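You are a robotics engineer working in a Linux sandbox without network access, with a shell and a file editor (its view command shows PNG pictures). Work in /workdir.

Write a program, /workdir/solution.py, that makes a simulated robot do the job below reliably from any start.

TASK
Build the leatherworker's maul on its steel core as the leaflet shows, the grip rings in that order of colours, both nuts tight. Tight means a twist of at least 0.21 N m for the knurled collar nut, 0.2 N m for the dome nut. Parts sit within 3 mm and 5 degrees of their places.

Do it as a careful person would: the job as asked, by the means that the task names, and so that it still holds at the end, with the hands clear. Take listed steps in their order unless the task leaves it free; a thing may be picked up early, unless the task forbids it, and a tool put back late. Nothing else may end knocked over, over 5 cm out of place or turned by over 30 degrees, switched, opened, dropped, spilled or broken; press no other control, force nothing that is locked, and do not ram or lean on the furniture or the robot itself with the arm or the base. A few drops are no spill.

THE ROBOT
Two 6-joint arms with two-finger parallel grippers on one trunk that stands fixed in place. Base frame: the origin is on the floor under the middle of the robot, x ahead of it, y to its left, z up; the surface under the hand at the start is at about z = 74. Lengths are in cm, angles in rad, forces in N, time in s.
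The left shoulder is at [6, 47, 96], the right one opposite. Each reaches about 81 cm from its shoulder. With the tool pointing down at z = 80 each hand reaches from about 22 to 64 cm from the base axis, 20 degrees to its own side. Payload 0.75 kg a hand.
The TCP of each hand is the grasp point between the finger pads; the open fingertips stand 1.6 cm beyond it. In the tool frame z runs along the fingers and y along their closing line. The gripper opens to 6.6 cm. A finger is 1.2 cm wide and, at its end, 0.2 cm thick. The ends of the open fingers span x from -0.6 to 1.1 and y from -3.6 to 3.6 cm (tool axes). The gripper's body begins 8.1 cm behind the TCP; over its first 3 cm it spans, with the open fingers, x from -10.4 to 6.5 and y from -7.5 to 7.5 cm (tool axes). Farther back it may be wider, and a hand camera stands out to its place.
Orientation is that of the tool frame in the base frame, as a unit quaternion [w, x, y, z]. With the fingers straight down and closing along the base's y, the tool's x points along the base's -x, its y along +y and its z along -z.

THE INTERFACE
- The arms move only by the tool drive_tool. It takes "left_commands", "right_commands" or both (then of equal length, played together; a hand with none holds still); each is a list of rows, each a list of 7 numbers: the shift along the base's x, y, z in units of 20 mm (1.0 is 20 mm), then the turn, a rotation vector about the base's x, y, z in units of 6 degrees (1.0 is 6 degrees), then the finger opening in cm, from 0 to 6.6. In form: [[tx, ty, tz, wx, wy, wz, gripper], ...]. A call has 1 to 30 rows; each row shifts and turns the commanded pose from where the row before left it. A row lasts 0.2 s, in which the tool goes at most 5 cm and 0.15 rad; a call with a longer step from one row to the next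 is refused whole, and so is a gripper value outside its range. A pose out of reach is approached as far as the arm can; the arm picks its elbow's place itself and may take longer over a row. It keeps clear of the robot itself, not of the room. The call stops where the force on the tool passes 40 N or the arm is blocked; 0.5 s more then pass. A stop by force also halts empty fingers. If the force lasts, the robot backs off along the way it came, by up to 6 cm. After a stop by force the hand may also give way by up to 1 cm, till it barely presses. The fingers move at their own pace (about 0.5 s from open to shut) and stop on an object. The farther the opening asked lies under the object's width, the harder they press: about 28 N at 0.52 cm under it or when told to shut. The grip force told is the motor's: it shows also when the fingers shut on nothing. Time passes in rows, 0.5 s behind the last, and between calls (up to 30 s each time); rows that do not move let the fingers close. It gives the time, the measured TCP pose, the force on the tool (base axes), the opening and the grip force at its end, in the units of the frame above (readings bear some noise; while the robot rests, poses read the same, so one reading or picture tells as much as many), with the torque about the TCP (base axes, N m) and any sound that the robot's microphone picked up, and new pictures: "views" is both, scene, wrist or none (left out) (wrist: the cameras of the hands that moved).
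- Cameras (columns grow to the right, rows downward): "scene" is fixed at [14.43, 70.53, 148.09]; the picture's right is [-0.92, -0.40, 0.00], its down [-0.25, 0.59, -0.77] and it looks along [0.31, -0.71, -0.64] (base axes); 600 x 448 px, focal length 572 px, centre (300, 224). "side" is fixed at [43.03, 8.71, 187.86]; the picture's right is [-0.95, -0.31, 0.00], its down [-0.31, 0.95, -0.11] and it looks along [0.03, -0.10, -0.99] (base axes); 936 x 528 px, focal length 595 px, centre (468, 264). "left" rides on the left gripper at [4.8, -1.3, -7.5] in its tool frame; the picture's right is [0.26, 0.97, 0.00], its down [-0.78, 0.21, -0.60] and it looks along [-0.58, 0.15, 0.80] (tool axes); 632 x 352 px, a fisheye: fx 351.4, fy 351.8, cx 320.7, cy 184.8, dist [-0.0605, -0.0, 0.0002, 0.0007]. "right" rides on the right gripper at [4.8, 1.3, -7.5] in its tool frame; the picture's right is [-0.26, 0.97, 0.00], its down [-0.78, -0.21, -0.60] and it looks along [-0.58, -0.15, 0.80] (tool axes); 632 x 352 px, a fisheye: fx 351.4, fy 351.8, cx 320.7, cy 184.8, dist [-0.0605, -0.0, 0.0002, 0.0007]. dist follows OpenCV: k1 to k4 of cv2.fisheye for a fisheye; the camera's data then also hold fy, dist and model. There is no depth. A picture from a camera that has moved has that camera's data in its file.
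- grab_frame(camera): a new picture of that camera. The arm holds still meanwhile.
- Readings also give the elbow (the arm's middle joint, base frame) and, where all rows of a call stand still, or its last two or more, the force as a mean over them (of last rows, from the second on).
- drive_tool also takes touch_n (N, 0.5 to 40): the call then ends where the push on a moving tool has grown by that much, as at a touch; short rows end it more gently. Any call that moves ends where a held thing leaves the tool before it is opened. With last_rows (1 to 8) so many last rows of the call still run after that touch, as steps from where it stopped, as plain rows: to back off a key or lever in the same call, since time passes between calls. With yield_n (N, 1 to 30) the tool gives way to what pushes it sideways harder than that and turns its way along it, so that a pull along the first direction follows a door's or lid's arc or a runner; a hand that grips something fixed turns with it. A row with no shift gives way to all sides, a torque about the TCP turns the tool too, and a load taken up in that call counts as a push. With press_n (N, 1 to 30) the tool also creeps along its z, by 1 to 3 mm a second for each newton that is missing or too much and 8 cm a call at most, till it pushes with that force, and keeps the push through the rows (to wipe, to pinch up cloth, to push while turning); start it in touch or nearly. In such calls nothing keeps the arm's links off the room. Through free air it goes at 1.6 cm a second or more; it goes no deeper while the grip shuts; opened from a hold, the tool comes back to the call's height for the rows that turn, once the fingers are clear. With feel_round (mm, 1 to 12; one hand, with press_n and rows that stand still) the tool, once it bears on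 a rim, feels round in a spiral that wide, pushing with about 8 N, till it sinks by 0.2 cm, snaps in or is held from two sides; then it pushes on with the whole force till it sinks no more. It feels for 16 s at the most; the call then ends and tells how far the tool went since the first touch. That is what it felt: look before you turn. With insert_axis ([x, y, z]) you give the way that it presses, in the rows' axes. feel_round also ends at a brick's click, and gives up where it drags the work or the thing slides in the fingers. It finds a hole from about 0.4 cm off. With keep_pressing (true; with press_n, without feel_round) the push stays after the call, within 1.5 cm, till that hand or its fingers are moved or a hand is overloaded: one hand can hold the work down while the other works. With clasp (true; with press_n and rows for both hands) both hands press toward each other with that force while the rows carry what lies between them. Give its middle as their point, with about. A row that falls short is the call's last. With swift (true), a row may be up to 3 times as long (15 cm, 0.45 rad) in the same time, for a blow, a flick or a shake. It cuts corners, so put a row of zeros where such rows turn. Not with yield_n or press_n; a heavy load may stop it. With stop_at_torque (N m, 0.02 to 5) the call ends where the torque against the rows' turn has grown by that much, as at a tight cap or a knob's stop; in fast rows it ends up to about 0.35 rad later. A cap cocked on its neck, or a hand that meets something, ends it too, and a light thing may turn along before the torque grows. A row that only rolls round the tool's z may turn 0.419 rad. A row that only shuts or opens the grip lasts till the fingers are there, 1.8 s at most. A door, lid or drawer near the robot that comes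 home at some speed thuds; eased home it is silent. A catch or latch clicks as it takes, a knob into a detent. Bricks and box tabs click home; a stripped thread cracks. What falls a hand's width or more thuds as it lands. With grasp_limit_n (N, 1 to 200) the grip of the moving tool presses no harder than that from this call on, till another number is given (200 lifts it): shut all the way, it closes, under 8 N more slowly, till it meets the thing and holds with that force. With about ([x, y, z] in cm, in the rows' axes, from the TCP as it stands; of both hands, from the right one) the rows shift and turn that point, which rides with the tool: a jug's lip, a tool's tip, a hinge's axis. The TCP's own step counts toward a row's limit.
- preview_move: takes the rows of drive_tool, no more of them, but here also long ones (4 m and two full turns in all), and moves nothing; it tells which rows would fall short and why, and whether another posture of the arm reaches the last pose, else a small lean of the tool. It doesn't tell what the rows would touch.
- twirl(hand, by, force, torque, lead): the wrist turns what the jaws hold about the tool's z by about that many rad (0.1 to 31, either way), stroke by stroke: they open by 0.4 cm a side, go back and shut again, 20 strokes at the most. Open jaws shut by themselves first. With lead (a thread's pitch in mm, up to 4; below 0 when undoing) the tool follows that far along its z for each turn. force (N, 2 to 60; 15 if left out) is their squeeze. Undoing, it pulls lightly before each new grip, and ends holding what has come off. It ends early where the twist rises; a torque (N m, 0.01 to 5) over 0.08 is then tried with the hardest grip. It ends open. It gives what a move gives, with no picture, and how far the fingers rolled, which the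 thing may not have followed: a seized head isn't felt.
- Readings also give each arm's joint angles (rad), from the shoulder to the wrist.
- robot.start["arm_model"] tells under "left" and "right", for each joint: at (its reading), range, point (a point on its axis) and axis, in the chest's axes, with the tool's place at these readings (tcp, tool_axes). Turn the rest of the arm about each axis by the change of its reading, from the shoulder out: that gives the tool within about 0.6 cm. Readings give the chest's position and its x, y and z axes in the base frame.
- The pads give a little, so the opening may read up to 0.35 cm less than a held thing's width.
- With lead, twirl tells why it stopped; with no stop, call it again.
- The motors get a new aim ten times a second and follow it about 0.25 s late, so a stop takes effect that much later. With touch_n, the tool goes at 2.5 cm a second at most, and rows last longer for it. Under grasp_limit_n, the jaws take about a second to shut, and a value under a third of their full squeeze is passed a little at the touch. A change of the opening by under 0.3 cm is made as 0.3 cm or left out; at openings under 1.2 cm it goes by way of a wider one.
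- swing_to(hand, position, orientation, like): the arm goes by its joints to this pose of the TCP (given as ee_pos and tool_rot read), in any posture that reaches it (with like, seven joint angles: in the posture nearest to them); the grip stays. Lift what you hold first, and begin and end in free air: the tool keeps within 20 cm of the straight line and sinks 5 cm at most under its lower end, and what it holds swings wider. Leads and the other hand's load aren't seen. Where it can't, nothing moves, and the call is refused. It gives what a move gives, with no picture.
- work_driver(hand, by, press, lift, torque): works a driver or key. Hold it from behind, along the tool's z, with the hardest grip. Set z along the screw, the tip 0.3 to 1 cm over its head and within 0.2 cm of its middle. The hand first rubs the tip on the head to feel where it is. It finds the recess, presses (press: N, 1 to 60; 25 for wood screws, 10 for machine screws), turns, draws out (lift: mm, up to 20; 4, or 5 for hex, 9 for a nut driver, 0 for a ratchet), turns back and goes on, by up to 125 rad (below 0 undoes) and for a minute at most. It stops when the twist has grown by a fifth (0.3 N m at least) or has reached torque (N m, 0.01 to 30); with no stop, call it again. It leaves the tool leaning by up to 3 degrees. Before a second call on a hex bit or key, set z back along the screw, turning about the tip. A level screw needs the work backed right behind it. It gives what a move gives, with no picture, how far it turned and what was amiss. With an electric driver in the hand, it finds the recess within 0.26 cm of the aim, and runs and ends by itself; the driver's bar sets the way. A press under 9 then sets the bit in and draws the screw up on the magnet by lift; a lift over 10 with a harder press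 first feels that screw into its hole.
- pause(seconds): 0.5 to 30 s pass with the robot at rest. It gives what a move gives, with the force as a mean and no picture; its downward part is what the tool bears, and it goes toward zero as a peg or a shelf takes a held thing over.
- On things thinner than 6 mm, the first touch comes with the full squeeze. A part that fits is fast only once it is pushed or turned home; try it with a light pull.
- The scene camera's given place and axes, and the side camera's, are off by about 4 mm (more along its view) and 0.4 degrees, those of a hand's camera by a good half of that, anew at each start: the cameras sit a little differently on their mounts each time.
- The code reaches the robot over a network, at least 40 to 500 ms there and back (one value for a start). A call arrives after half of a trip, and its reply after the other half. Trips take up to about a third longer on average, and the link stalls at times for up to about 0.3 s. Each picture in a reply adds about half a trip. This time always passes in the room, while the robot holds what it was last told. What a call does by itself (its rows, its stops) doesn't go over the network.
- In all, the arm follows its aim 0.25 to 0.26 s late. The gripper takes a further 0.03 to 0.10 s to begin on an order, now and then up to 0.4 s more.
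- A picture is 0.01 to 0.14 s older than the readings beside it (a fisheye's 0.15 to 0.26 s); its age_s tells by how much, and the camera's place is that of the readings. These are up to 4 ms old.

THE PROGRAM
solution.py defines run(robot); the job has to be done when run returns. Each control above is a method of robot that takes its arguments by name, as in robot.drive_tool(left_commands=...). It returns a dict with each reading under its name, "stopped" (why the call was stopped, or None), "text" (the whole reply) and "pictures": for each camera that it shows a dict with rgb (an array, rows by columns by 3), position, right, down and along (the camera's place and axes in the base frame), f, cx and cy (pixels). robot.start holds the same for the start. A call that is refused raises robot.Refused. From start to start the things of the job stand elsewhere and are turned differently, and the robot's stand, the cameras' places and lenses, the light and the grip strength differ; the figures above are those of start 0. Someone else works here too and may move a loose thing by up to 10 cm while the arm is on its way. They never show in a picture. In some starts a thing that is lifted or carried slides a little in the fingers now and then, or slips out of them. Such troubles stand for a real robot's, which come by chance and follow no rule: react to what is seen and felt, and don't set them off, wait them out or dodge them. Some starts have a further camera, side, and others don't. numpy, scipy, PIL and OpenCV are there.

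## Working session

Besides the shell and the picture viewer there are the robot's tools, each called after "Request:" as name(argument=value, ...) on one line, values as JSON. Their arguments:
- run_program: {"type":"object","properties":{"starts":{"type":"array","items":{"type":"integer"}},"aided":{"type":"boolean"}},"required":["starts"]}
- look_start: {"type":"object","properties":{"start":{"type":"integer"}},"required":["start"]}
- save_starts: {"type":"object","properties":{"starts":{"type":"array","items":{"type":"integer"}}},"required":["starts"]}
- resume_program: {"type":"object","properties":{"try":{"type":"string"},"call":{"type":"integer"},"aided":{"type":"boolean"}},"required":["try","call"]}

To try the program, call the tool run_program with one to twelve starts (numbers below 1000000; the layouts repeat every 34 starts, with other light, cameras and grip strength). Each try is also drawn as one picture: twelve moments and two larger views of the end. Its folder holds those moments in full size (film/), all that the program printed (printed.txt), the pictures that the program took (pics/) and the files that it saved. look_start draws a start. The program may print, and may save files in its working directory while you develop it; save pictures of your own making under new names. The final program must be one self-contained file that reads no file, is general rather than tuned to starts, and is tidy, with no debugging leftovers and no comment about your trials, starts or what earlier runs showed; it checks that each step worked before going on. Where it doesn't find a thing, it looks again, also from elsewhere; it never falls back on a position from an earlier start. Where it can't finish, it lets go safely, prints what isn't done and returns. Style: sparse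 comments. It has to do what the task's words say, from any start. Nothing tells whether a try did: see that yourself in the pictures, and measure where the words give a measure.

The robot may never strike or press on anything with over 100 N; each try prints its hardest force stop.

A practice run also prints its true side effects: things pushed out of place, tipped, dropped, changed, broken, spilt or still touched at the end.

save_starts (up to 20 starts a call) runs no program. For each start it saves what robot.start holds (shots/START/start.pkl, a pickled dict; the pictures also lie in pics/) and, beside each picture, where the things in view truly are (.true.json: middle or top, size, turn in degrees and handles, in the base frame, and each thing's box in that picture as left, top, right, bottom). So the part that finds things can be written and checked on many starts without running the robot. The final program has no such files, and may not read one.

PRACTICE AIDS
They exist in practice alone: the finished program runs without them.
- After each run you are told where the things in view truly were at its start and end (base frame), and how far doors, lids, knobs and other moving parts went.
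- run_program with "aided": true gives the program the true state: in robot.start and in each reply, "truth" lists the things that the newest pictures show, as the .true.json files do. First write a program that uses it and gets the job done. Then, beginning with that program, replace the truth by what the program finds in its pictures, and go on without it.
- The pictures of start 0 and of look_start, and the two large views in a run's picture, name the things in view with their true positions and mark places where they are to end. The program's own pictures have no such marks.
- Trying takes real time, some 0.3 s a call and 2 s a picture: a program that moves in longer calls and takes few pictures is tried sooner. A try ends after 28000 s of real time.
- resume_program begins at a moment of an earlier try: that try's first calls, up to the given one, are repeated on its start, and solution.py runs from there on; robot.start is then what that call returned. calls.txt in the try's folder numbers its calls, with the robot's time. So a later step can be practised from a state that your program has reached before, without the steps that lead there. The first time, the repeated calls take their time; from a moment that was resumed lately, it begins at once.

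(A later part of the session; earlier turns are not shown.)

```bash
cd /workdir; ls; wc -l src/*.py tmp/*.py; cat src/kin.py src/vis.py
```

```text
__pycache__
pics
runs
shots
solution.py
src
start0
tmp
   219 src/arm.py
   414 src/job.py
   109 src/kin.py
   294 src/plan.py
   258 src/vis.py
   296 src/world.py
    16 tmp/an1.py
    15 tmp/an2.py
    33 tmp/an3.py
     7 tmp/an4.py
    39 tmp/an5.py
    21 tmp/an6.py
    13 tmp/an7.py
    19 tmp/an8.py
    28 tmp/base.py
    30 tmp/col.py
    28 tmp/dbg.py
    46 tmp/exp1.py
    20 tmp/exp2.py
    23 tmp/exp3.py
    26 tmp/exp4.py
    13 tmp/exp5.py
    36 tmp/exp6.py
    32 tmp/exp7.py
    59 tmp/fake.py
    34 tmp/hook.py
   272 tmp/job_v1.py
    15 tmp/mont.py
    30 tmp/pnp0.py
    12 tmp/sheet.py
    18 tmp/t1.py
    25 tmp/t10.py
    27 tmp/t2.py
    10 tmp/t3.py
    18 tmp/t4.py
    13 tmp/t5.py
    23 tmp/t6.py
    14 tmp/t7.py
    17 tmp/t8.py
    36 tmp/t9.py
    30 tmp/tab.py
  2688 total
import numpy as np
import cv2
from scipy.spatial import ConvexHull
from scipy.spatial.transform import Rotation

UP = np.array([0.0, 0.0, 1.0])
OPEN = 6.6


def unit(v):
    v = np.asarray(v, float)
    return v / max(np.linalg.norm(v), 1e-12)


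def rot(v):
    return cv2.Rodrigues(np.asarray(v, float))[0]


def rotvec(R):
    return Rotation.from_matrix(R).as_rotvec()


def rz(a):
    c, s = np.cos(a), np.sin(a)
    return np.array([[c, -s, 0], [s, c, 0], [0, 0, 1.0]])


def ry(a):
    c, s = np.cos(a), np.sin(a)
    return np.array([[c, 0, s], [0, 1.0, 0], [-s, 0, c]])


def tool(yaw, tilt):
    """Tool axes with a level closing line, the fingers leaning by tilt toward the heading yaw."""
    return rz(yaw) @ ry(np.pi - tilt)


def wrap(a):
    return (a + np.pi) % (2 * np.pi) - np.pi


UPPER, ELBOW_OFFSET, FOREARM, HAND = 30.0, 6.0, 30.0, 20.0
LOW = np.array([-3.05, -1.81, 0.035, -3.05, -1.83, -3.05])
HIGH = np.array([3.05, 1.22, 3.10, 3.05, 2.19, 3.05])


def fk(shoulder, q):
    """TCP and tool axes; q is in the right arm's sense of turning."""
    A = rz(q[0]) @ ry(q[1])
    B = A @ ry(q[2])
    R = B @ rz(q[3]) @ ry(q[4]) @ rz(q[5])
    return shoulder + A @ [ELBOW_OFFSET, 0, UPPER] + B[:, 2] * FOREARM + R[:, 2] * HAND, R


def ik(shoulder, p, R, near=None):
    w = p - R[:, 2] * HAND - shoulder
    r, d, a = np.hypot(w[0], w[1]), np.linalg.norm(w), np.hypot(UPPER, ELBOW_OFFSET)
    c = (d * d - a * a - FOREARM ** 2) / (2 * a * FOREARM)
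    if abs(c) >= 1:
        return None
    bend, crook = np.arccos(c), np.arctan2(ELBOW_OFFSET, UPPER)
    q0 = np.arctan2(w[1], w[0])
    q1 = np.arctan2(r, w[2]) - np.arctan2(FOREARM * np.sin(bend), a + FOREARM * c) - crook
    q2 = bend + crook
    M = (rz(q0) @ ry(q1 + q2)).T @ R
    q4 = np.arccos(np.clip(M[2, 2], -1, 1))
    q3, q5 = np.arctan2(M[1, 2], M[0, 2]), np.arctan2(M[2, 1], -M[2, 0])
    both = [np.array([q0, q1, q2, q3, q4, q5]),
            np.array([q0, q1, q2, wrap(q3 + np.pi), -q4, wrap(q5 + np.pi)])]
    return min(both, key=lambda q: abs(q[3] - (0 if near is None else near[3])))


class Cam:
    def __init__(self, pic, R=None, c=None):
        self.pic = pic
        self.R = np.c_[pic["right"], pic["down"], pic["along"]] if R is None else R
        if R is None:
            u, _, vt = np.linalg.svd(self.R)
            self.R = u @ vt
        self.c = np.array(pic["position"], float) if c is None else c
        self.k = pic["dist"] if pic.get("model") == "fisheye" else None
        self.f = np.array([pic["f"], pic.get("fy", pic["f"])])
        self.o = np.array([pic["cx"], pic["cy"]])

    def bent(self, t):
        t2 = t * t
        return t * (1 + t2 * (self.k[0] + t2 * (self.k[1] + t2 * (self.k[2] + t2 * self.k[3]))))

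    def project(self, P):
        q = (np.asarray(P, float) - self.c) @ self.R
        if self.k is None:
            return self.o + self.f * q[..., :2] / np.maximum(q[..., 2:], 1e-3)
        r = np.maximum(np.hypot(q[..., 0], q[..., 1]), 1e-9)
        return self.o + self.f * q[..., :2] * (self.bent(np.arctan2(r, q[..., 2])) / r)[..., None]

    def ray(self, uv):
        m = (np.asarray(uv, float) - self.o) / self.f
        r = np.maximum(np.linalg.norm(m, axis=-1, keepdims=True), 1e-9)
        if self.k is None:
            t = np.arctan(r)
        else:
            t = r.copy()
            for _ in range(6):
                t += r - self.bent(t)
        return np.concatenate([m / r * np.sin(t), np.cos(t)], axis=-1) @ self.R.T

    def on_level(self, uv, z):
        d = self.ray(uv)
        return self.c + d * ((z - self.c[2]) / d[..., 2:])


def drum(radius, height, bevel, top_bevel=None):
    t, h = bevel if top_bevel is None else top_bevel, height / 2
    return [(radius - bevel, -h), (radius, bevel - h), (radius, h - t), (radius - t, h)]


class Kind:
    """A round part: its rims (radius, height over its middle), its bore and its colour."""

    def __init__(self, name, rims, bore, colour, pitch=None):
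        self.name, self.rims, self.bore, self.colour, self.pitch = name, np.array(rims), bore, colour, pitch
        self.radius, self.half = self.rims[:, 0].max(), self.rims[-1, 1]


DOME_RIMS = [(1.24, -1.05), (1.3, -0.99)] + [(1.3 * np.cos(a), 0.05 + np.sin(a)) for a in np.linspace(0, 1.5, 7)]
KINDS = {k.name: k for k in [
    Kind("head", drum(2.8, 6.6, 0.15), 0.68, "pale"),
    Kind("plate", drum(2.3, 0.8, 0.1), 0.66, "pale"),
    Kind("collar nut", drum(1.6, 1.4, 0.12), 0.6, "brass", 0.175),
    Kind("black ring", drum(1.5, 1.1, 0.06), 0.46, "black"),
    Kind("brown ring", drum(1.6, 1.1, 0.06), 0.46, "brown"),
    Kind("beige ring", drum(1.7, 1.1, 0.06), 0.46, "beige"),
    Kind("red ring", drum(1.7, 1.1, 0.06), 0.46, "red"),
    Kind("pommel", drum(1.8, 0.9, 0.06, 0.22), 0.45, "brass"),
    Kind("dome nut", DOME_RIMS, 0.42, "brass", 0.125)]}

# log lightness, log red/green, log green/blue against the board's grey: middle and spread
COLOURS = {
    "pale": ([-0.15, 0.01, 0.03], [0.42, 0.06, 0.08]),
    "mat": ([-0.65, -0.17, 0.14], [0.35, 0.05, 0.07]),
    "black": ([-1.35, 0.04, 0.0], [0.33, 0.08, 0.09]),
    "brown": ([-1.0, 0.35, 0.27], [0.3, 0.08, 0.1]),
    "beige": ([-0.35, 0.27, 0.45], [0.27, 0.06, 0.09]),
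    "red": ([-0.95, 0.78, 0.08], [0.35, 0.16, 0.1]),
    "brass": ([-0.8, 0.26, 0.92], [0.45, 0.07, 0.2])}
WHITE = np.array([172.0, 165.0, 152.0])
MAT, BOARD = 74.0, 75.2
ANGLES = np.linspace(0, 2 * np.pi, 48, endpoint=False)


def sample(image, uv):
    flat = uv.reshape(-1, 2).astype(np.float32)
    n = len(flat)
    flat = np.pad(flat, ((0, -n % 256), (0, 0))).reshape(-1, 256, 2)
    out = cv2.remap(image, flat, None, cv2.INTER_LINEAR, borderMode=cv2.BORDER_REPLICATE)
    return out.reshape(-1, *image.shape[2:])[:n].reshape(uv.shape[:-1] + image.shape[2:])


def across(axis):
    u = unit(np.cross(axis, [1.0, 0, 0] if abs(axis[0]) < 0.8 else [0, 1.0, 0]))
    return u, np.cross(axis, u)


class Block:
    """Numbers that are fitted to the pictures, each tied to a guess by its spread."""

    def __init__(self, guess, spread):
        self.guess, self.spread = np.array(guess, float), np.array(spread, float)
        self.x = self.guess.copy()

    def points(self, local):
        return self.x[:3] + np.asarray(local, float) @ rot(self.x[3:]).T


class Stand:
    """The mount of a fixed camera."""

    def __init__(self):
        self.calib, self.q, self.white = Block(np.zeros(6), [0.5] * 3 + [0.008] * 3), None, WHITE

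    def camera(self, told, q, calib):
        return rot(calib[3:]) @ told.R, told.c + calib[:3]


def board_grey(rgb, area, white):
    """The board's colour in this picture: the middle of what looks nearly white within the area."""
    pixels = np.log(rgb[area] + 1.0)
    for _ in range(3):
        d = pixels - np.log(white)
        light, red, blue = d.mean(1), d[:, 0] - d[:, 1], d[:, 1] - d[:, 2]
        pale = (light / 0.55 + red / 0.18 > -1) & (light > -0.7) & (abs(red) < 0.14) & (abs(blue) < 0.16)
        if pale.sum() > 100:
            white = np.exp(np.median(pixels[pale], 0))
    return white


class View:
    """A picture with its colour classes and edges. Its mount, an arm or a Stand, tells where the camera truly was."""

    def __init__(self, pic, mount):
        self.rgb, self.mount, self.q = pic["rgb"], mount, mount.q
        self.told = Cam({key: value for key, value in pic.items() if key != "rgb"})
        self.wobble = Block(np.zeros(6), [0.02] * 3 + [0.001] * 3)
        self.sightings, self.size = {}, np.array(self.rgb.shape[1::-1])
        self.update()
        uv = np.stack(np.meshgrid(np.arange(0, self.size[0], 4), np.arange(0, self.size[1], 4)), -1)
        P = self.cam.on_level(uv, BOARD)
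        area = (self.cam.ray(uv)[..., 2] < -0.15) & (abs(P[..., 0] - 48) < 20) & (abs(P[..., 1] + 8) < 45)
        mount.white = board_grey(self.rgb[::4, ::4], area, mount.white)
        image = cv2.GaussianBlur(self.rgb.astype(np.float32), (0, 0), 0.7) / np.float32(mount.white)
        log = np.log(image + 0.01)
        self.light = log.mean(2)
        tone = np.dstack([self.light, log[..., 0] - log[..., 1], log[..., 1] - log[..., 2]])
        cost = {c: (((tone - np.float32(m)) / np.float32(s)) ** 2).sum(2) for c, (m, s) in COLOURS.items()}
        dim = tone - np.float32([-1.6, 0.25, 0.75])
        cost["brass"] = np.minimum(cost["brass"], 2 + ((dim / np.float32([0.4, 0.1, 0.25])) ** 2).sum(2))
        cost["black"] = np.where((self.light < -1.5) & (tone[..., 2] < 0.4), np.minimum(cost["black"], 3), cost["black"])
        odds = {c: 1 / (1 + v / 6) ** 4 for c, v in cost.items()}
        total = sum(odds.values()) + 0.002
        self.classes = {c: (255 * v / total).astype(np.uint8) for c, v in odds.items()}
        r, g, b = cv2.split(image)
        mix = np.dstack([(r + g + b) / 3, (r - g) * 1.3, g - b])
        gx = cv2.Sobel(mix, cv2.CV_32F, 1, 0, scale=0.125)
        gy = cv2.Sobel(mix, cv2.CV_32F, 0, 1, scale=0.125)
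        level = (cv2.blur(mix[..., 0], (5, 5)) + 0.15) ** 2
        self.tensor = np.dstack([(gx * gx).sum(2) / level, (gx * gy).sum(2) / level, (gy * gy).sum(2) / level])
        gross = cv2.morphologyEx((self.light < -1.15).astype(np.uint8), cv2.MORPH_OPEN, np.ones((3, 3)))
        gross &= self.classes["black"] + self.classes["pale"] > 100
        _, label = cv2.connectedComponents(gross)
        border = np.unique(np.r_[label[0], label[-1], label[:, 0], label[:, -1]])
        self.masked = cv2.dilate(np.isin(label, border[border > 0]).astype(np.uint8), np.ones((5, 5)))

    def place(self, calib):
        return self.mount.camera(self.told, self.q, calib)

    def update(self):
        R, c = self.place(self.mount.calib.x)
        self.cam = Cam(self.told.pic, rot(self.wobble.x[3:]) @ R, c + self.wobble.x[:3])

    def like(self, colour, uv):
        return sample(self.classes[colour], uv) / 255

    def inside(self, uv, margin=2):
        return ((uv >= margin) & (uv <= self.size - 1 - margin)).all(-1)

    def shows(self, uv):
        return self.inside(uv) & (sample(self.masked, uv) == 0)

    def edge(self, uv, n):
        """Strength of an edge with normal n, less what runs across it."""
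        t = sample(self.tensor, uv)
        along = t[..., 0] * n[..., 0] ** 2 + 2 * t[..., 1] * n[..., 0] * n[..., 1] + t[..., 2] * n[..., 1] ** 2
        return np.sqrt(np.maximum(along - 3 * (t[..., 0] + t[..., 2] - along), 0))


def normals(cam, P, outward):
    """Picture normals of lines through P, given as (along, outward) directions."""
    uv = cam.project(P)
    along, out = (cam.project(P + 0.05 * np.asarray(d)) - uv for d in outward)
    n = along[..., ::-1] * [1, -1]
    n /= np.maximum(np.linalg.norm(n, axis=-1, keepdims=True), 1e-9)
    return uv, n * np.where((n * out).sum(-1, keepdims=True) < 0, -1, 1)


def crest(t, rough, fine):
    """For each row the place of the crest of fine that lies by the best of rough, its index, and whether it is one."""
    rows = np.arange(len(rough))
    k = 1 + np.argmax(rough[:, 1:-1], 1)
    for _ in range(2):
        k = np.clip(k + np.sign(np.maximum(fine[rows, k + 1], fine[rows, k]) -
                                np.maximum(fine[rows, k - 1], fine[rows, k])).astype(int), 1, len(t) - 2)
    a, b, c = fine[rows, k - 1], fine[rows, k], fine[rows, k + 1]
    off = t[k] + np.clip(0.5 * (a - c) / np.minimum(a - 2 * b + c, -1e-6), -1, 1) * (t[1] - t[0])
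    return off, (rows, k), b >= np.maximum(a, c)


def slopes(cam, P, n):
    """How far each point moves along its picture normal for a shift in the room."""
    return (((cam.project(P + 0.01 * np.eye(3)[:, None]) - cam.project(P)) * n).sum(-1) / 0.01).T


def outline(cam, kind, centre, axis, count=56):
    """Points of a part's outline and of its bore's rim, their normals in the picture, and which are the bore's."""
    u, v = across(axis)
    circle = np.outer(np.cos(ANGLES), u) + np.outer(np.sin(ANGLES), v)
    P = (kind.rims[:, 0, None, None] * circle + kind.rims[:, 1, None, None] * axis).reshape(-1, 3) + centre
    sight = unit(centre - cam.c)
    d = P - cam.c
    flat = d @ np.array(across(sight)).T / np.maximum(d @ sight, 0.5)[:, None] * 1000
    hull = cv2.convexHull(flat.astype(np.float32), returnPoints=False)[:, 0]
    hull = np.r_[hull, hull[0]]
    s = np.r_[0, np.cumsum(np.linalg.norm(np.diff(flat[hull], axis=0), axis=1))]
    at = np.linspace(0, s[-1], count, endpoint=False)
    loops = [np.stack([np.interp(at, s, P[hull, i]) for i in range(3)], 1)]
    facing = -sight @ axis
    if abs(facing) > 0.2 + kind.half / np.linalg.norm(centre - cam.c) and (facing < 0 or kind.name != "dome nut"):
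        loops.append(centre + np.sign(facing) * kind.half * axis + kind.bore * circle[::3])
    found = []
    for loop in loops:
        uv = cam.project(loop)
        n = (np.roll(uv, -1, 0) - np.roll(uv, 1, 0))[:, ::-1] * [1, -1]
        n /= np.maximum(np.linalg.norm(n, axis=1, keepdims=True), 1e-9)
        found.append(n * np.sign(((uv - uv.mean(0)) * n).sum()))
    P = np.vstack(loops)
    return P, np.vstack(found), np.arange(len(P)) >= count


def evidence(view, kind, uv, n, bore):
    """How well each place looks like that stretch of the part's outline, from 0 to 1, and the edge's strength."""
    e = view.edge(uv, n)
    within, beyond = view.like(kind.colour, uv - 2 * n), view.like(kind.colour, uv + 2 * n)
    darker = sample(view.light, uv + 1.5 * n) - sample(view.light, uv - 1.5 * n)
    gate = within if kind.colour == "pale" else np.sqrt(within) * (1 - 0.85 * beyond)
    gate = np.where(bore, np.clip(darker * 8, 0, 1) * np.sqrt(beyond), gate)
    return gate * e / (e + 0.025) * view.inside(uv), e, gate


def slide(view, kind, centre, axis, reach):
    """The middle, shifted across the line of sight by up to reach pixels, at which the outline fits best."""
    cam = view.cam
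    P, n, bore = outline(cam, kind, centre, axis, 40)
    steps = np.arange(-reach, reach + 0.1, 1.5)
    shifts = np.stack(np.meshgrid(steps, steps), -1).reshape(-1, 1, 2)
    score = evidence(view, kind, cam.project(P) + shifts, n, bore)[0].mean(1)
    best = shifts[np.argmax(score * (1 - 0.15 * (shifts[:, 0] ** 2).sum(1) / reach ** 2)), 0]
    return cam.c + cam.ray(cam.project(centre) + best) * np.linalg.norm(centre - cam.c)


class Fit:
    def __init__(self, kind, centre, axis, scores=(), seen=()):
        self.kind, self.centre, self.axis, self.scores, self.seen = kind, centre, axis, scores, seen
        self.score, self.sure = np.dot(scores, seen) / max(np.sum(seen), 0.4), False


def trace(view, kind, centre, axis, span):
    """Look for a part's edges within span pixels of its outline."""
    P, n, bore = outline(view.cam, kind, centre, axis)
    uv = view.cam.project(P)
    t = np.linspace(-span - 0.5, span + 0.5, int(4 * span) + 3)
    good, e, gate = evidence(view, kind, uv[:, None] + t[:, None] * n[:, None], n[:, None], bore[:, None])
    off, at, real = crest(t, e * np.sqrt(gate) * np.exp(-0.5 * (t / span) ** 2), e)
    shown = view.inside(uv) & (bore | view.shows(uv + (4 if kind.colour == "black" else 1) * n))
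    return P, n, off, good[at] * real * shown, shown


def fit_part(views, kind, centre, axis, sure=None, axis_spread=0.1, reach=(5, 4, 3, 2, 2, 1.5), anchor=None):
    """Fit a part's middle and axis to the edges. sure is the 3 x 3 weight that ties the middle to the anchor."""
    anchor, first_axis = centre if anchor is None else anchor, axis
    tie = np.diag([0.3, 0.3, 0.3, 1 / axis_spread, 1 / axis_spread])
    if sure is not None:
        tie[:3, :3] = sure
    for span in reach:
        traced = [trace(view, kind, centre, axis, span) for view in views]
        P, _, off, weight, shown = (np.concatenate(column) for column in zip(*traced))
        G = np.vstack([slopes(view.cam, t[0], t[1]) for view, t in zip(views, traced)])
        uv = np.array(across(axis))
        A = np.c_[G, np.cross(P - centre, G) @ uv.T]
        pull = tie @ np.r_[anchor - centre, uv @ np.cross(axis, first_axis)]
        x = np.zeros(5)
        for scale in (span, span / 2, max(span / 3, 0.5)):
            w = np.sqrt(weight) / (1 + ((off - A @ x) / scale / 1.5) ** 2)
            x = np.linalg.lstsq(np.vstack([A * w[:, None], tie]), np.r_[off * w, pull], rcond=None)[0]
        centre, axis = centre + x[:3], rot(x[3:] @ uv) @ axis
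    cuts = np.cumsum([len(t[0]) for t in traced])[:-1]
    hits = np.split(weight * np.exp(-0.5 * ((off - A @ x) / 0.8) ** 2), cuts)
    shown = np.split(shown, cuts)
    return Fit(kind, centre, axis, [h.sum() / max(s.sum(), 1) for h, s in zip(hits, shown)], [s.mean() for s in shown])
```

```bash
cd /workdir; cat src/arm.py tmp/hook.py tmp/exp7.py tmp/mk.sh
```

```text
class Trouble(Exception):
    """Something that ends the job."""


class Mishap(Trouble):
    """Something that another attempt may mend."""


def jacobian(q):
    """Joint axes and, for each, the TCP's motion per radian."""
    A = rz(q[0]) @ ry(q[1])
    B = A @ ry(q[2])
    C = B @ rz(q[3]) @ ry(q[4])
    elbow = A @ [ELBOW_OFFSET, 0, UPPER]
    wrist = elbow + B[:, 2] * FOREARM
    axes = np.array([UP, A[:, 1], A[:, 1], B[:, 2], C[:, 1], C[:, 2]])
    points = np.array([0 * UP, 0 * UP, elbow, wrist, wrist, wrist])
    return np.vstack([np.cross(axes, wrist + C[:, 2] * HAND - points).T, axes.T])


def gravity(q, load):
    """Rough weight torque on the shoulder and the elbow, N m."""
    upper = ELBOW_OFFSET * np.cos(q[1]) + UPPER * np.sin(q[1])
    fore = FOREARM * np.sin(q[1] + q[2])
    hand = (ry(q[1] + q[2]) @ rz(q[3]) @ ry(q[4]))[0, 2]
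    elbow = 0.75 * fore / 2 + 0.85 * (fore + 9 * hand) + load * (fore + HAND * hand)
    return 0.0981 * np.array([0, elbow + (2.1 + load) * upper, elbow, 0, 0, 0])


TOUCH, BEARING = 18, 7
PACE = np.array([0.1, 0.1, 0.12, 0.25, 0.2, 0.25])


class Arm:
    """One arm, driven in joint space against its dead bands.

    calib holds what the pictures tell of its errors: joint offsets, base shift, hand shift, camera turn.
    The servo model (dead band of each joint, band and sag per N m, place of the commanded pose) is a Kalman filter.
    """

    def __init__(self, robot, name):
        self.robot, self.name = robot, name
        self.side = 1 if name == "left" else -1
        self.signs = np.array([-self.side, 1, 1, -self.side, 1, -self.side])
        self.shoulder = np.round(robot.start["chest position"], 1) + robot.start["arm_model"][name]["point"][1]
        self.calib = Block(np.zeros(15), [0.02] * 3 + [0.05] * 3 + [0.6] * 6 + [0.005] * 3)
        self.pad_shift, self.load, self.grip, self.held, self.white = np.zeros(3), 0.0, OPEN, None, WHITE
        self.read(robot.start)
        self.aim = self.read_pose
        self.q_aim, self.heading = self.q.copy(), np.zeros(6)
        self.servo = np.array([3, 10, 8, 4, 4.5, 3.5, 1.4, 3.4, 2.4]) * 1e-3
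        self.cov = np.diag(np.r_[[0.8] * 3, [0.02] * 3, np.array([1.5, 3, 3, 1.5, 1.5, 2, 0.5, 0.7, 0.7]) * 1e-3] ** 2)

    def read(self, reply):
        w, x, y, z = reply[self.name + "_tool_rot"]
        self.read_pose = np.array(reply[self.name + "_ee_pos"]), Rotation.from_quat([x, y, z, w]).as_matrix()
        self.q = np.delete(reply[self.name + "_joint angles"], 2) * self.signs
        self.width, self.force = reply[self.name + "_width"], np.array(reply[self.name + "_force"])
        self.torque = np.array(reply[self.name + "_wrist_torque"])
        self.reply = reply

    def correction(self, q, calib):
        """The turn and shift that take what is read to ride on the hand to where it truly is."""
        p0, R0 = fk(self.shoulder, q)
        p1, R1 = fk(self.shoulder + calib[6:9], q + calib[:6])
        turn = R1 @ R0.T
        return turn, p1 + R1 @ calib[9:12] - turn @ p0

    def pose(self):
        turn, shift = self.correction(self.q, self.calib.x)
        R = turn @ self.read_pose[1]
        return turn @ self.read_pose[0] + shift + R @ self.pad_shift, R

    def forward(self, q):
        p, R = fk(self.shoulder + self.calib.x[6:9], q + self.calib.x[:6])
        return p + R @ (self.calib.x[9:12] + self.pad_shift), R

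    def solve(self, p, R, near=None):
        q = ik(self.shoulder + self.calib.x[6:9], p - R @ (self.calib.x[9:12] + self.pad_shift), R, near)
        if q is None:
            return None
        q = q - self.calib.x[:6]
        return q if (q > LOW).all() and (q < HIGH).all() else None

    def lag_terms(self, q, heading):
        g = gravity(q, self.load)
        terms = np.zeros((6, 9))
        terms[:, :6] = -np.diag(heading)
        terms[1, 6], terms[1, 7], terms[2, 8] = -heading[1] * abs(g[1]), g[1], g[2]
        return terms

    def lead(self, q, heading):
        """The joint command that brings the joints to q when they last moved that way."""
        return q - self.lag_terms(q, heading) @ self.servo

    def learn(self, moved):
        J = jacobian(self.q_aim)
        J[3:] = self.aim[1].T @ J[3:]
        terms = self.lag_terms(self.q, self.heading)
        error = self.q - self.q_aim - terms @ self.servo
        self.cov += np.diag(np.r_[[0.01] * 3, [2e-4] * 3, [5e-5] * 9] ** 2)
        if not moved.any():
            return
        H = np.c_[np.linalg.pinv(J, 1e-4), terms][moved]
        S = H @ self.cov @ H.T + np.eye(moved.sum()) * 0.003 ** 2
        error = error[moved]
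        S *= max(1, error @ np.linalg.solve(S, error) / (4 * moved.sum()))
        gain = self.cov @ H.T @ np.linalg.inv(S)
        self.cov -= gain @ H @ self.cov
        x = gain @ error
        self.servo += x[6:]
        self.set_aim(self.aim[0] + x[:3], self.aim[1] @ rot(x[3:6]))

    def set_aim(self, p, R):
        q = ik(self.shoulder, p, R, self.q_aim)
        self.aim, self.q_aim = (p, R), self.q_aim if q is None else q

    def send(self, commands, free=True, still=1, **options):
        """Play joint commands as rows. Gives why the call stopped, or None."""
        rows, poses, q = [], [self.aim], self.q_aim
        for goal in commands:
            p, R = fk(self.shoulder, goal)
            size = max(np.linalg.norm(p - poses[-1][0]) / 4.5, np.linalg.norm(rotvec(R @ poses[-1][1].T)) / 0.142)
            for t in np.linspace(0, 1, int(size) + 2)[1:]:
                poses.append(fk(self.shoulder, q + t * (goal - q)))
                (p0, R0), (p1, R1) = poses[-2:]
                rows.append([*((p1 - p0) / 2), *(np.degrees(rotvec(R1 @ R0.T)) / 6), self.grip])
            q = goal
        rows += [[0] * 6 + [self.grip]] * still
        before = self.q
        for k in range(0, len(rows), 30):
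            part = [[float(v) for v in row] for row in rows[k:k + 30]]
            self.read(self.robot.drive_tool(**{self.name + "_commands": part}, **options))
            if self.reply["stopped"]:
                self.q_aim = self.q
                self.set_aim(*self.read_pose)
                self.cov[:6], self.cov[:, :6] = 0, 0
                self.cov[:6, :6] = np.diag([0.5] * 3 + [0.015] * 3) ** 2
                return self.reply["stopped"]
        self.aim, self.q_aim = poses[-1], q
        if free:
            self.learn(self.driven & (abs(self.q - before) > 0.004))
        return None

    def follow(self, path, pace=1.0, **options):
        """Go through these joint positions, leading each joint by its dead band."""
        commands, q, run = [], self.q, np.zeros(6)
        for goal in path:
            distance = np.linalg.norm(fk(0, goal)[0] - fk(0, q)[0])
            count = int(max(abs((goal - q) / PACE).max(), distance / 3.5) / pace) + 1
            step = (goal - q) / count
            for k in range(count):
                heading = np.where(abs(step) > 3e-4, np.sign(step), self.heading)
                run = np.where(heading == self.heading, run, 0) + abs(step)
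                self.heading = heading
                commands.append(self.lead(q + step * (k + 1), heading))
            q = goal
        self.driven = run > 0.012
        return self.send(commands, **options)

    def nudge(self, dq, **options):
        """Turn the joints by a little; those asked for next to nothing stay stuck where they are."""
        active = abs(dq) > 5e-4
        self.heading = np.where(active, np.sign(dq), self.heading)
        onward, anew = self.q_aim + dq, self.lead(self.q + dq, 0.75 * self.heading)
        goal = np.where((onward - anew) * self.heading > 0, onward, anew)
        self.driven = active
        return self.send([np.where(active, goal, self.q_aim)], **options)

    def settle(self, p, R, tolerance=(0.1, 0.1, 0.1), angle=0.02, tries=8, **options):
        """Creep up on a pose until it is met within the tolerances."""
        scale = np.r_[tolerance, [angle] * 3]
        for k in range(tries + 1):
            at, axes = self.pose()
            error = np.r_[p - at, rotvec(R @ axes.T)] / scale
            if max(np.linalg.norm(error[:2]), abs(error[2]), np.linalg.norm(error[3:])) < 1:
                return True
            if k == tries or options and self.force[2] > BEARING:
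                break
            J = jacobian(self.q) / scale[:, None]
            cost = np.diag([150, 250, 200, 40, 40, 40]) * 0.5
            dq = np.linalg.lstsq(np.vstack([J, cost]), np.r_[error, np.zeros(6)], rcond=None)[0]
            if self.nudge(dq, **options):
                break
        return False

    def set_grip(self, width, **options):
        self.grip = float(np.clip(width, 0, OPEN))
        return self.send([], free=False, **options)

    def camera(self, told, q, calib):
        turn, shift = self.correction(q, calib)
        return turn @ told.R @ rot(calib[12:]), turn @ told.c + shift

    def find_pads(self, views):
        """The fingertips' true place before the camera, from their corners in pictures of the open hand."""
        light, cam = np.exp(np.max([v.light for v in views], 0)), views[-1].cam
        p, R = self.pose()
        corners = p + ([0.9, 0, 1.42] + np.outer([-0.5, 0.5], [0, self.width, 0])) @ R.T
        steps, seen = np.arange(-25, 25, 0.25), []
        for corner, uv in zip(corners, cam.project(corners)):
            down, inward = cam.project(corner + 0.1 * np.array([R[:, 0], unit(corners.mean(0) - corner)])) - uv
            patch = uv + np.stack(np.meshgrid(steps, steps), -1)
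            shade = sample(light, patch)
            dark = shade < np.percentile(shade, 10) + 0.18
            label = cv2.connectedComponents(dark.astype(np.uint8))[1]
            finger = patch[label == np.bincount(label[dark]).argmax()]
            ahead = finger @ unit(unit(down) + 0.5 * unit(inward))
            seen.append(finger[ahead > ahead.max() - 0.5].mean(0))
        shift = np.zeros(3)
        for _ in range(3):
            A = slopes(cam, np.repeat(corners + shift, 2, 0), np.tile(np.eye(2), (2, 1)))
            miss = (seen - cam.project(corners + shift)).ravel()
            shift += np.linalg.lstsq(A, miss, rcond=None)[0]
        found = abs(miss).max() < 2 and np.linalg.norm(shift) < 1.2
        self.pad_shift = self.pad_shift + found * shift @ R
        return found


import pickle, traceback
np.set_printoptions(precision=2, suppress=True, linewidth=200)
LOGF = []
def log(*a):
    if not LOGF: LOGF.extend([open('log.txt', 'w'), 0])
    print(*[round(float(x), 2) if isinstance(x, (float, np.floating)) else np.array(x) if isinstance(x, list) and x and isinstance(x[0], float) else x for x in a], file=LOGF[0], flush=True)
def show(view, tag, *fits):
    log_n = LOGF[1] = LOGF[1] + 1
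    im = cv2.resize(view.rgb[:, :, ::-1], None, fx=2, fy=2, interpolation=cv2.INTER_CUBIC)
    def dots(uv, col):
        for u in uv:
            if abs(u).max() < 3000: cv2.circle(im, tuple(((u + .5) * 32 - 8).astype(int).tolist()), 16, col, -1, cv2.LINE_AA, 4)
    for f in fits: dots(view.cam.project(outline(view.cam, f.kind, f.centre, f.axis)[0]), (0, 255, 0))
    for m, (l, uv, n, s) in view.sightings.items(): dots(view.cam.project(m.points(l)), (0, 0, 255))
    cv2.imwrite('d%03d_%s.jpg' % (log_n, tag), im, [1, 85])
    log('   [%d]' % log_n)
import os, re, time
def sounds(arm): return [l for l in arm.reply['text'].split('\n') if re.search('sound|heard|microph', l.lower())]
def keep(tag, job):
    pickle.dump({'start': job.robot.start, 'shots': [(getattr(v.mount, 'name', 'scene' if v.size[0] == 600 else 'side'), v.q, dict(v.told.pic, rgb=v.rgb)) for v in job.world.views]}, open(tag + '.pkl', 'wb'))
def _picture(self, name, mount):
    r = self.robot.grab_frame(camera=name); v = View(r['pictures'][name], mount)
    T = r.get('truth')
    if T and self.planner and name in ('left', 'right'):
        T = T.get('things', T) if isinstance(T, dict) else T
        p = mount.pose()[0]
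        try:
            T = [t for t in T if 'centre' in t and 'board' not in t['name']]
            log('      T', p, [(t['name'].split()[-1], t['centre'], t.get('tilt'), t.get('yaw')) for t in sorted(T, key=lambda t: np.linalg.norm(p - t['centre']))[:2]])
        except Exception as e: log('      T?', str(T)[:300])
    return v
Job.picture = _picture

START = int(re.findall(r'start(\d+)', os.getcwd())[-1]) if 'start' in os.getcwd() else -1
MOST, HARD = 0.62, 1
LIMIT = lambda hard: 200
if START in (11,): MOST, HARD, LIMIT = 9, 6, lambda hard: (10, 10, 14, 18, 200, 200, 200)[hard]
if START in (5,): MOST, HARD = 9, 2
def photos(job):
    left, right = job.arms
    job.park(right); job.park(left)
    P = np.array([36, 2, 104.])
    for k, R in enumerate([tool(0.9, 0), tool(0.9 - np.pi / 2, 0), tool(0.9 + np.pi / 2, 0), tool(0.9, 1.2), tool(0.9, 1.2) @ rz(np.pi / 2), tool(0.9, 1.2) @ rz(-np.pi / 2)]):
        q = right.solve(P + 9 * R[:, 2], R)
        if q is None: continue
        right.follow([q], still=2)
        for j, (yaw, tilt) in enumerate(((0.9 - np.pi / 2, 1.0), (-1.2, 0.9))):
            L = tool(yaw, tilt); cam = P - L @ unit([-0.7, 0.15, 0.7]) * 27
            ql = left.solve(cam - L @ [4.8, -1.3, -7.5], L)
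            if ql is None: continue
            left.follow([ql], still=2)
            v = job.look(left)
            pickle.dump((v.rgb, v.cam.pic, v.cam.R, v.cam.c, right.pose(), right.width), open('hand%d%d.pkl' % (k, j), 'wb'))
def run(robot):
    job = Job(robot)
    log(os.getcwd(), START, os.getpid(), time.ctime())
    try:
        job.get_bearings()
        if START == 21: return photos(job)
        if START in (11, 5): job.todo = job.todo[:3]
        job.build()
    except Exception:
        log(traceback.format_exc())
    log('END', job.arms[1].reply['clock'], time.ctime(), time.process_time())
#!/bin/bash
cd /workdir; cat src/kin.py src/vis.py src/arm.py src/world.py src/plan.py src/job.py tmp/hook.py "$@" > solution.py; python3 -m py_compile solution.py && wc -l solution.py
```

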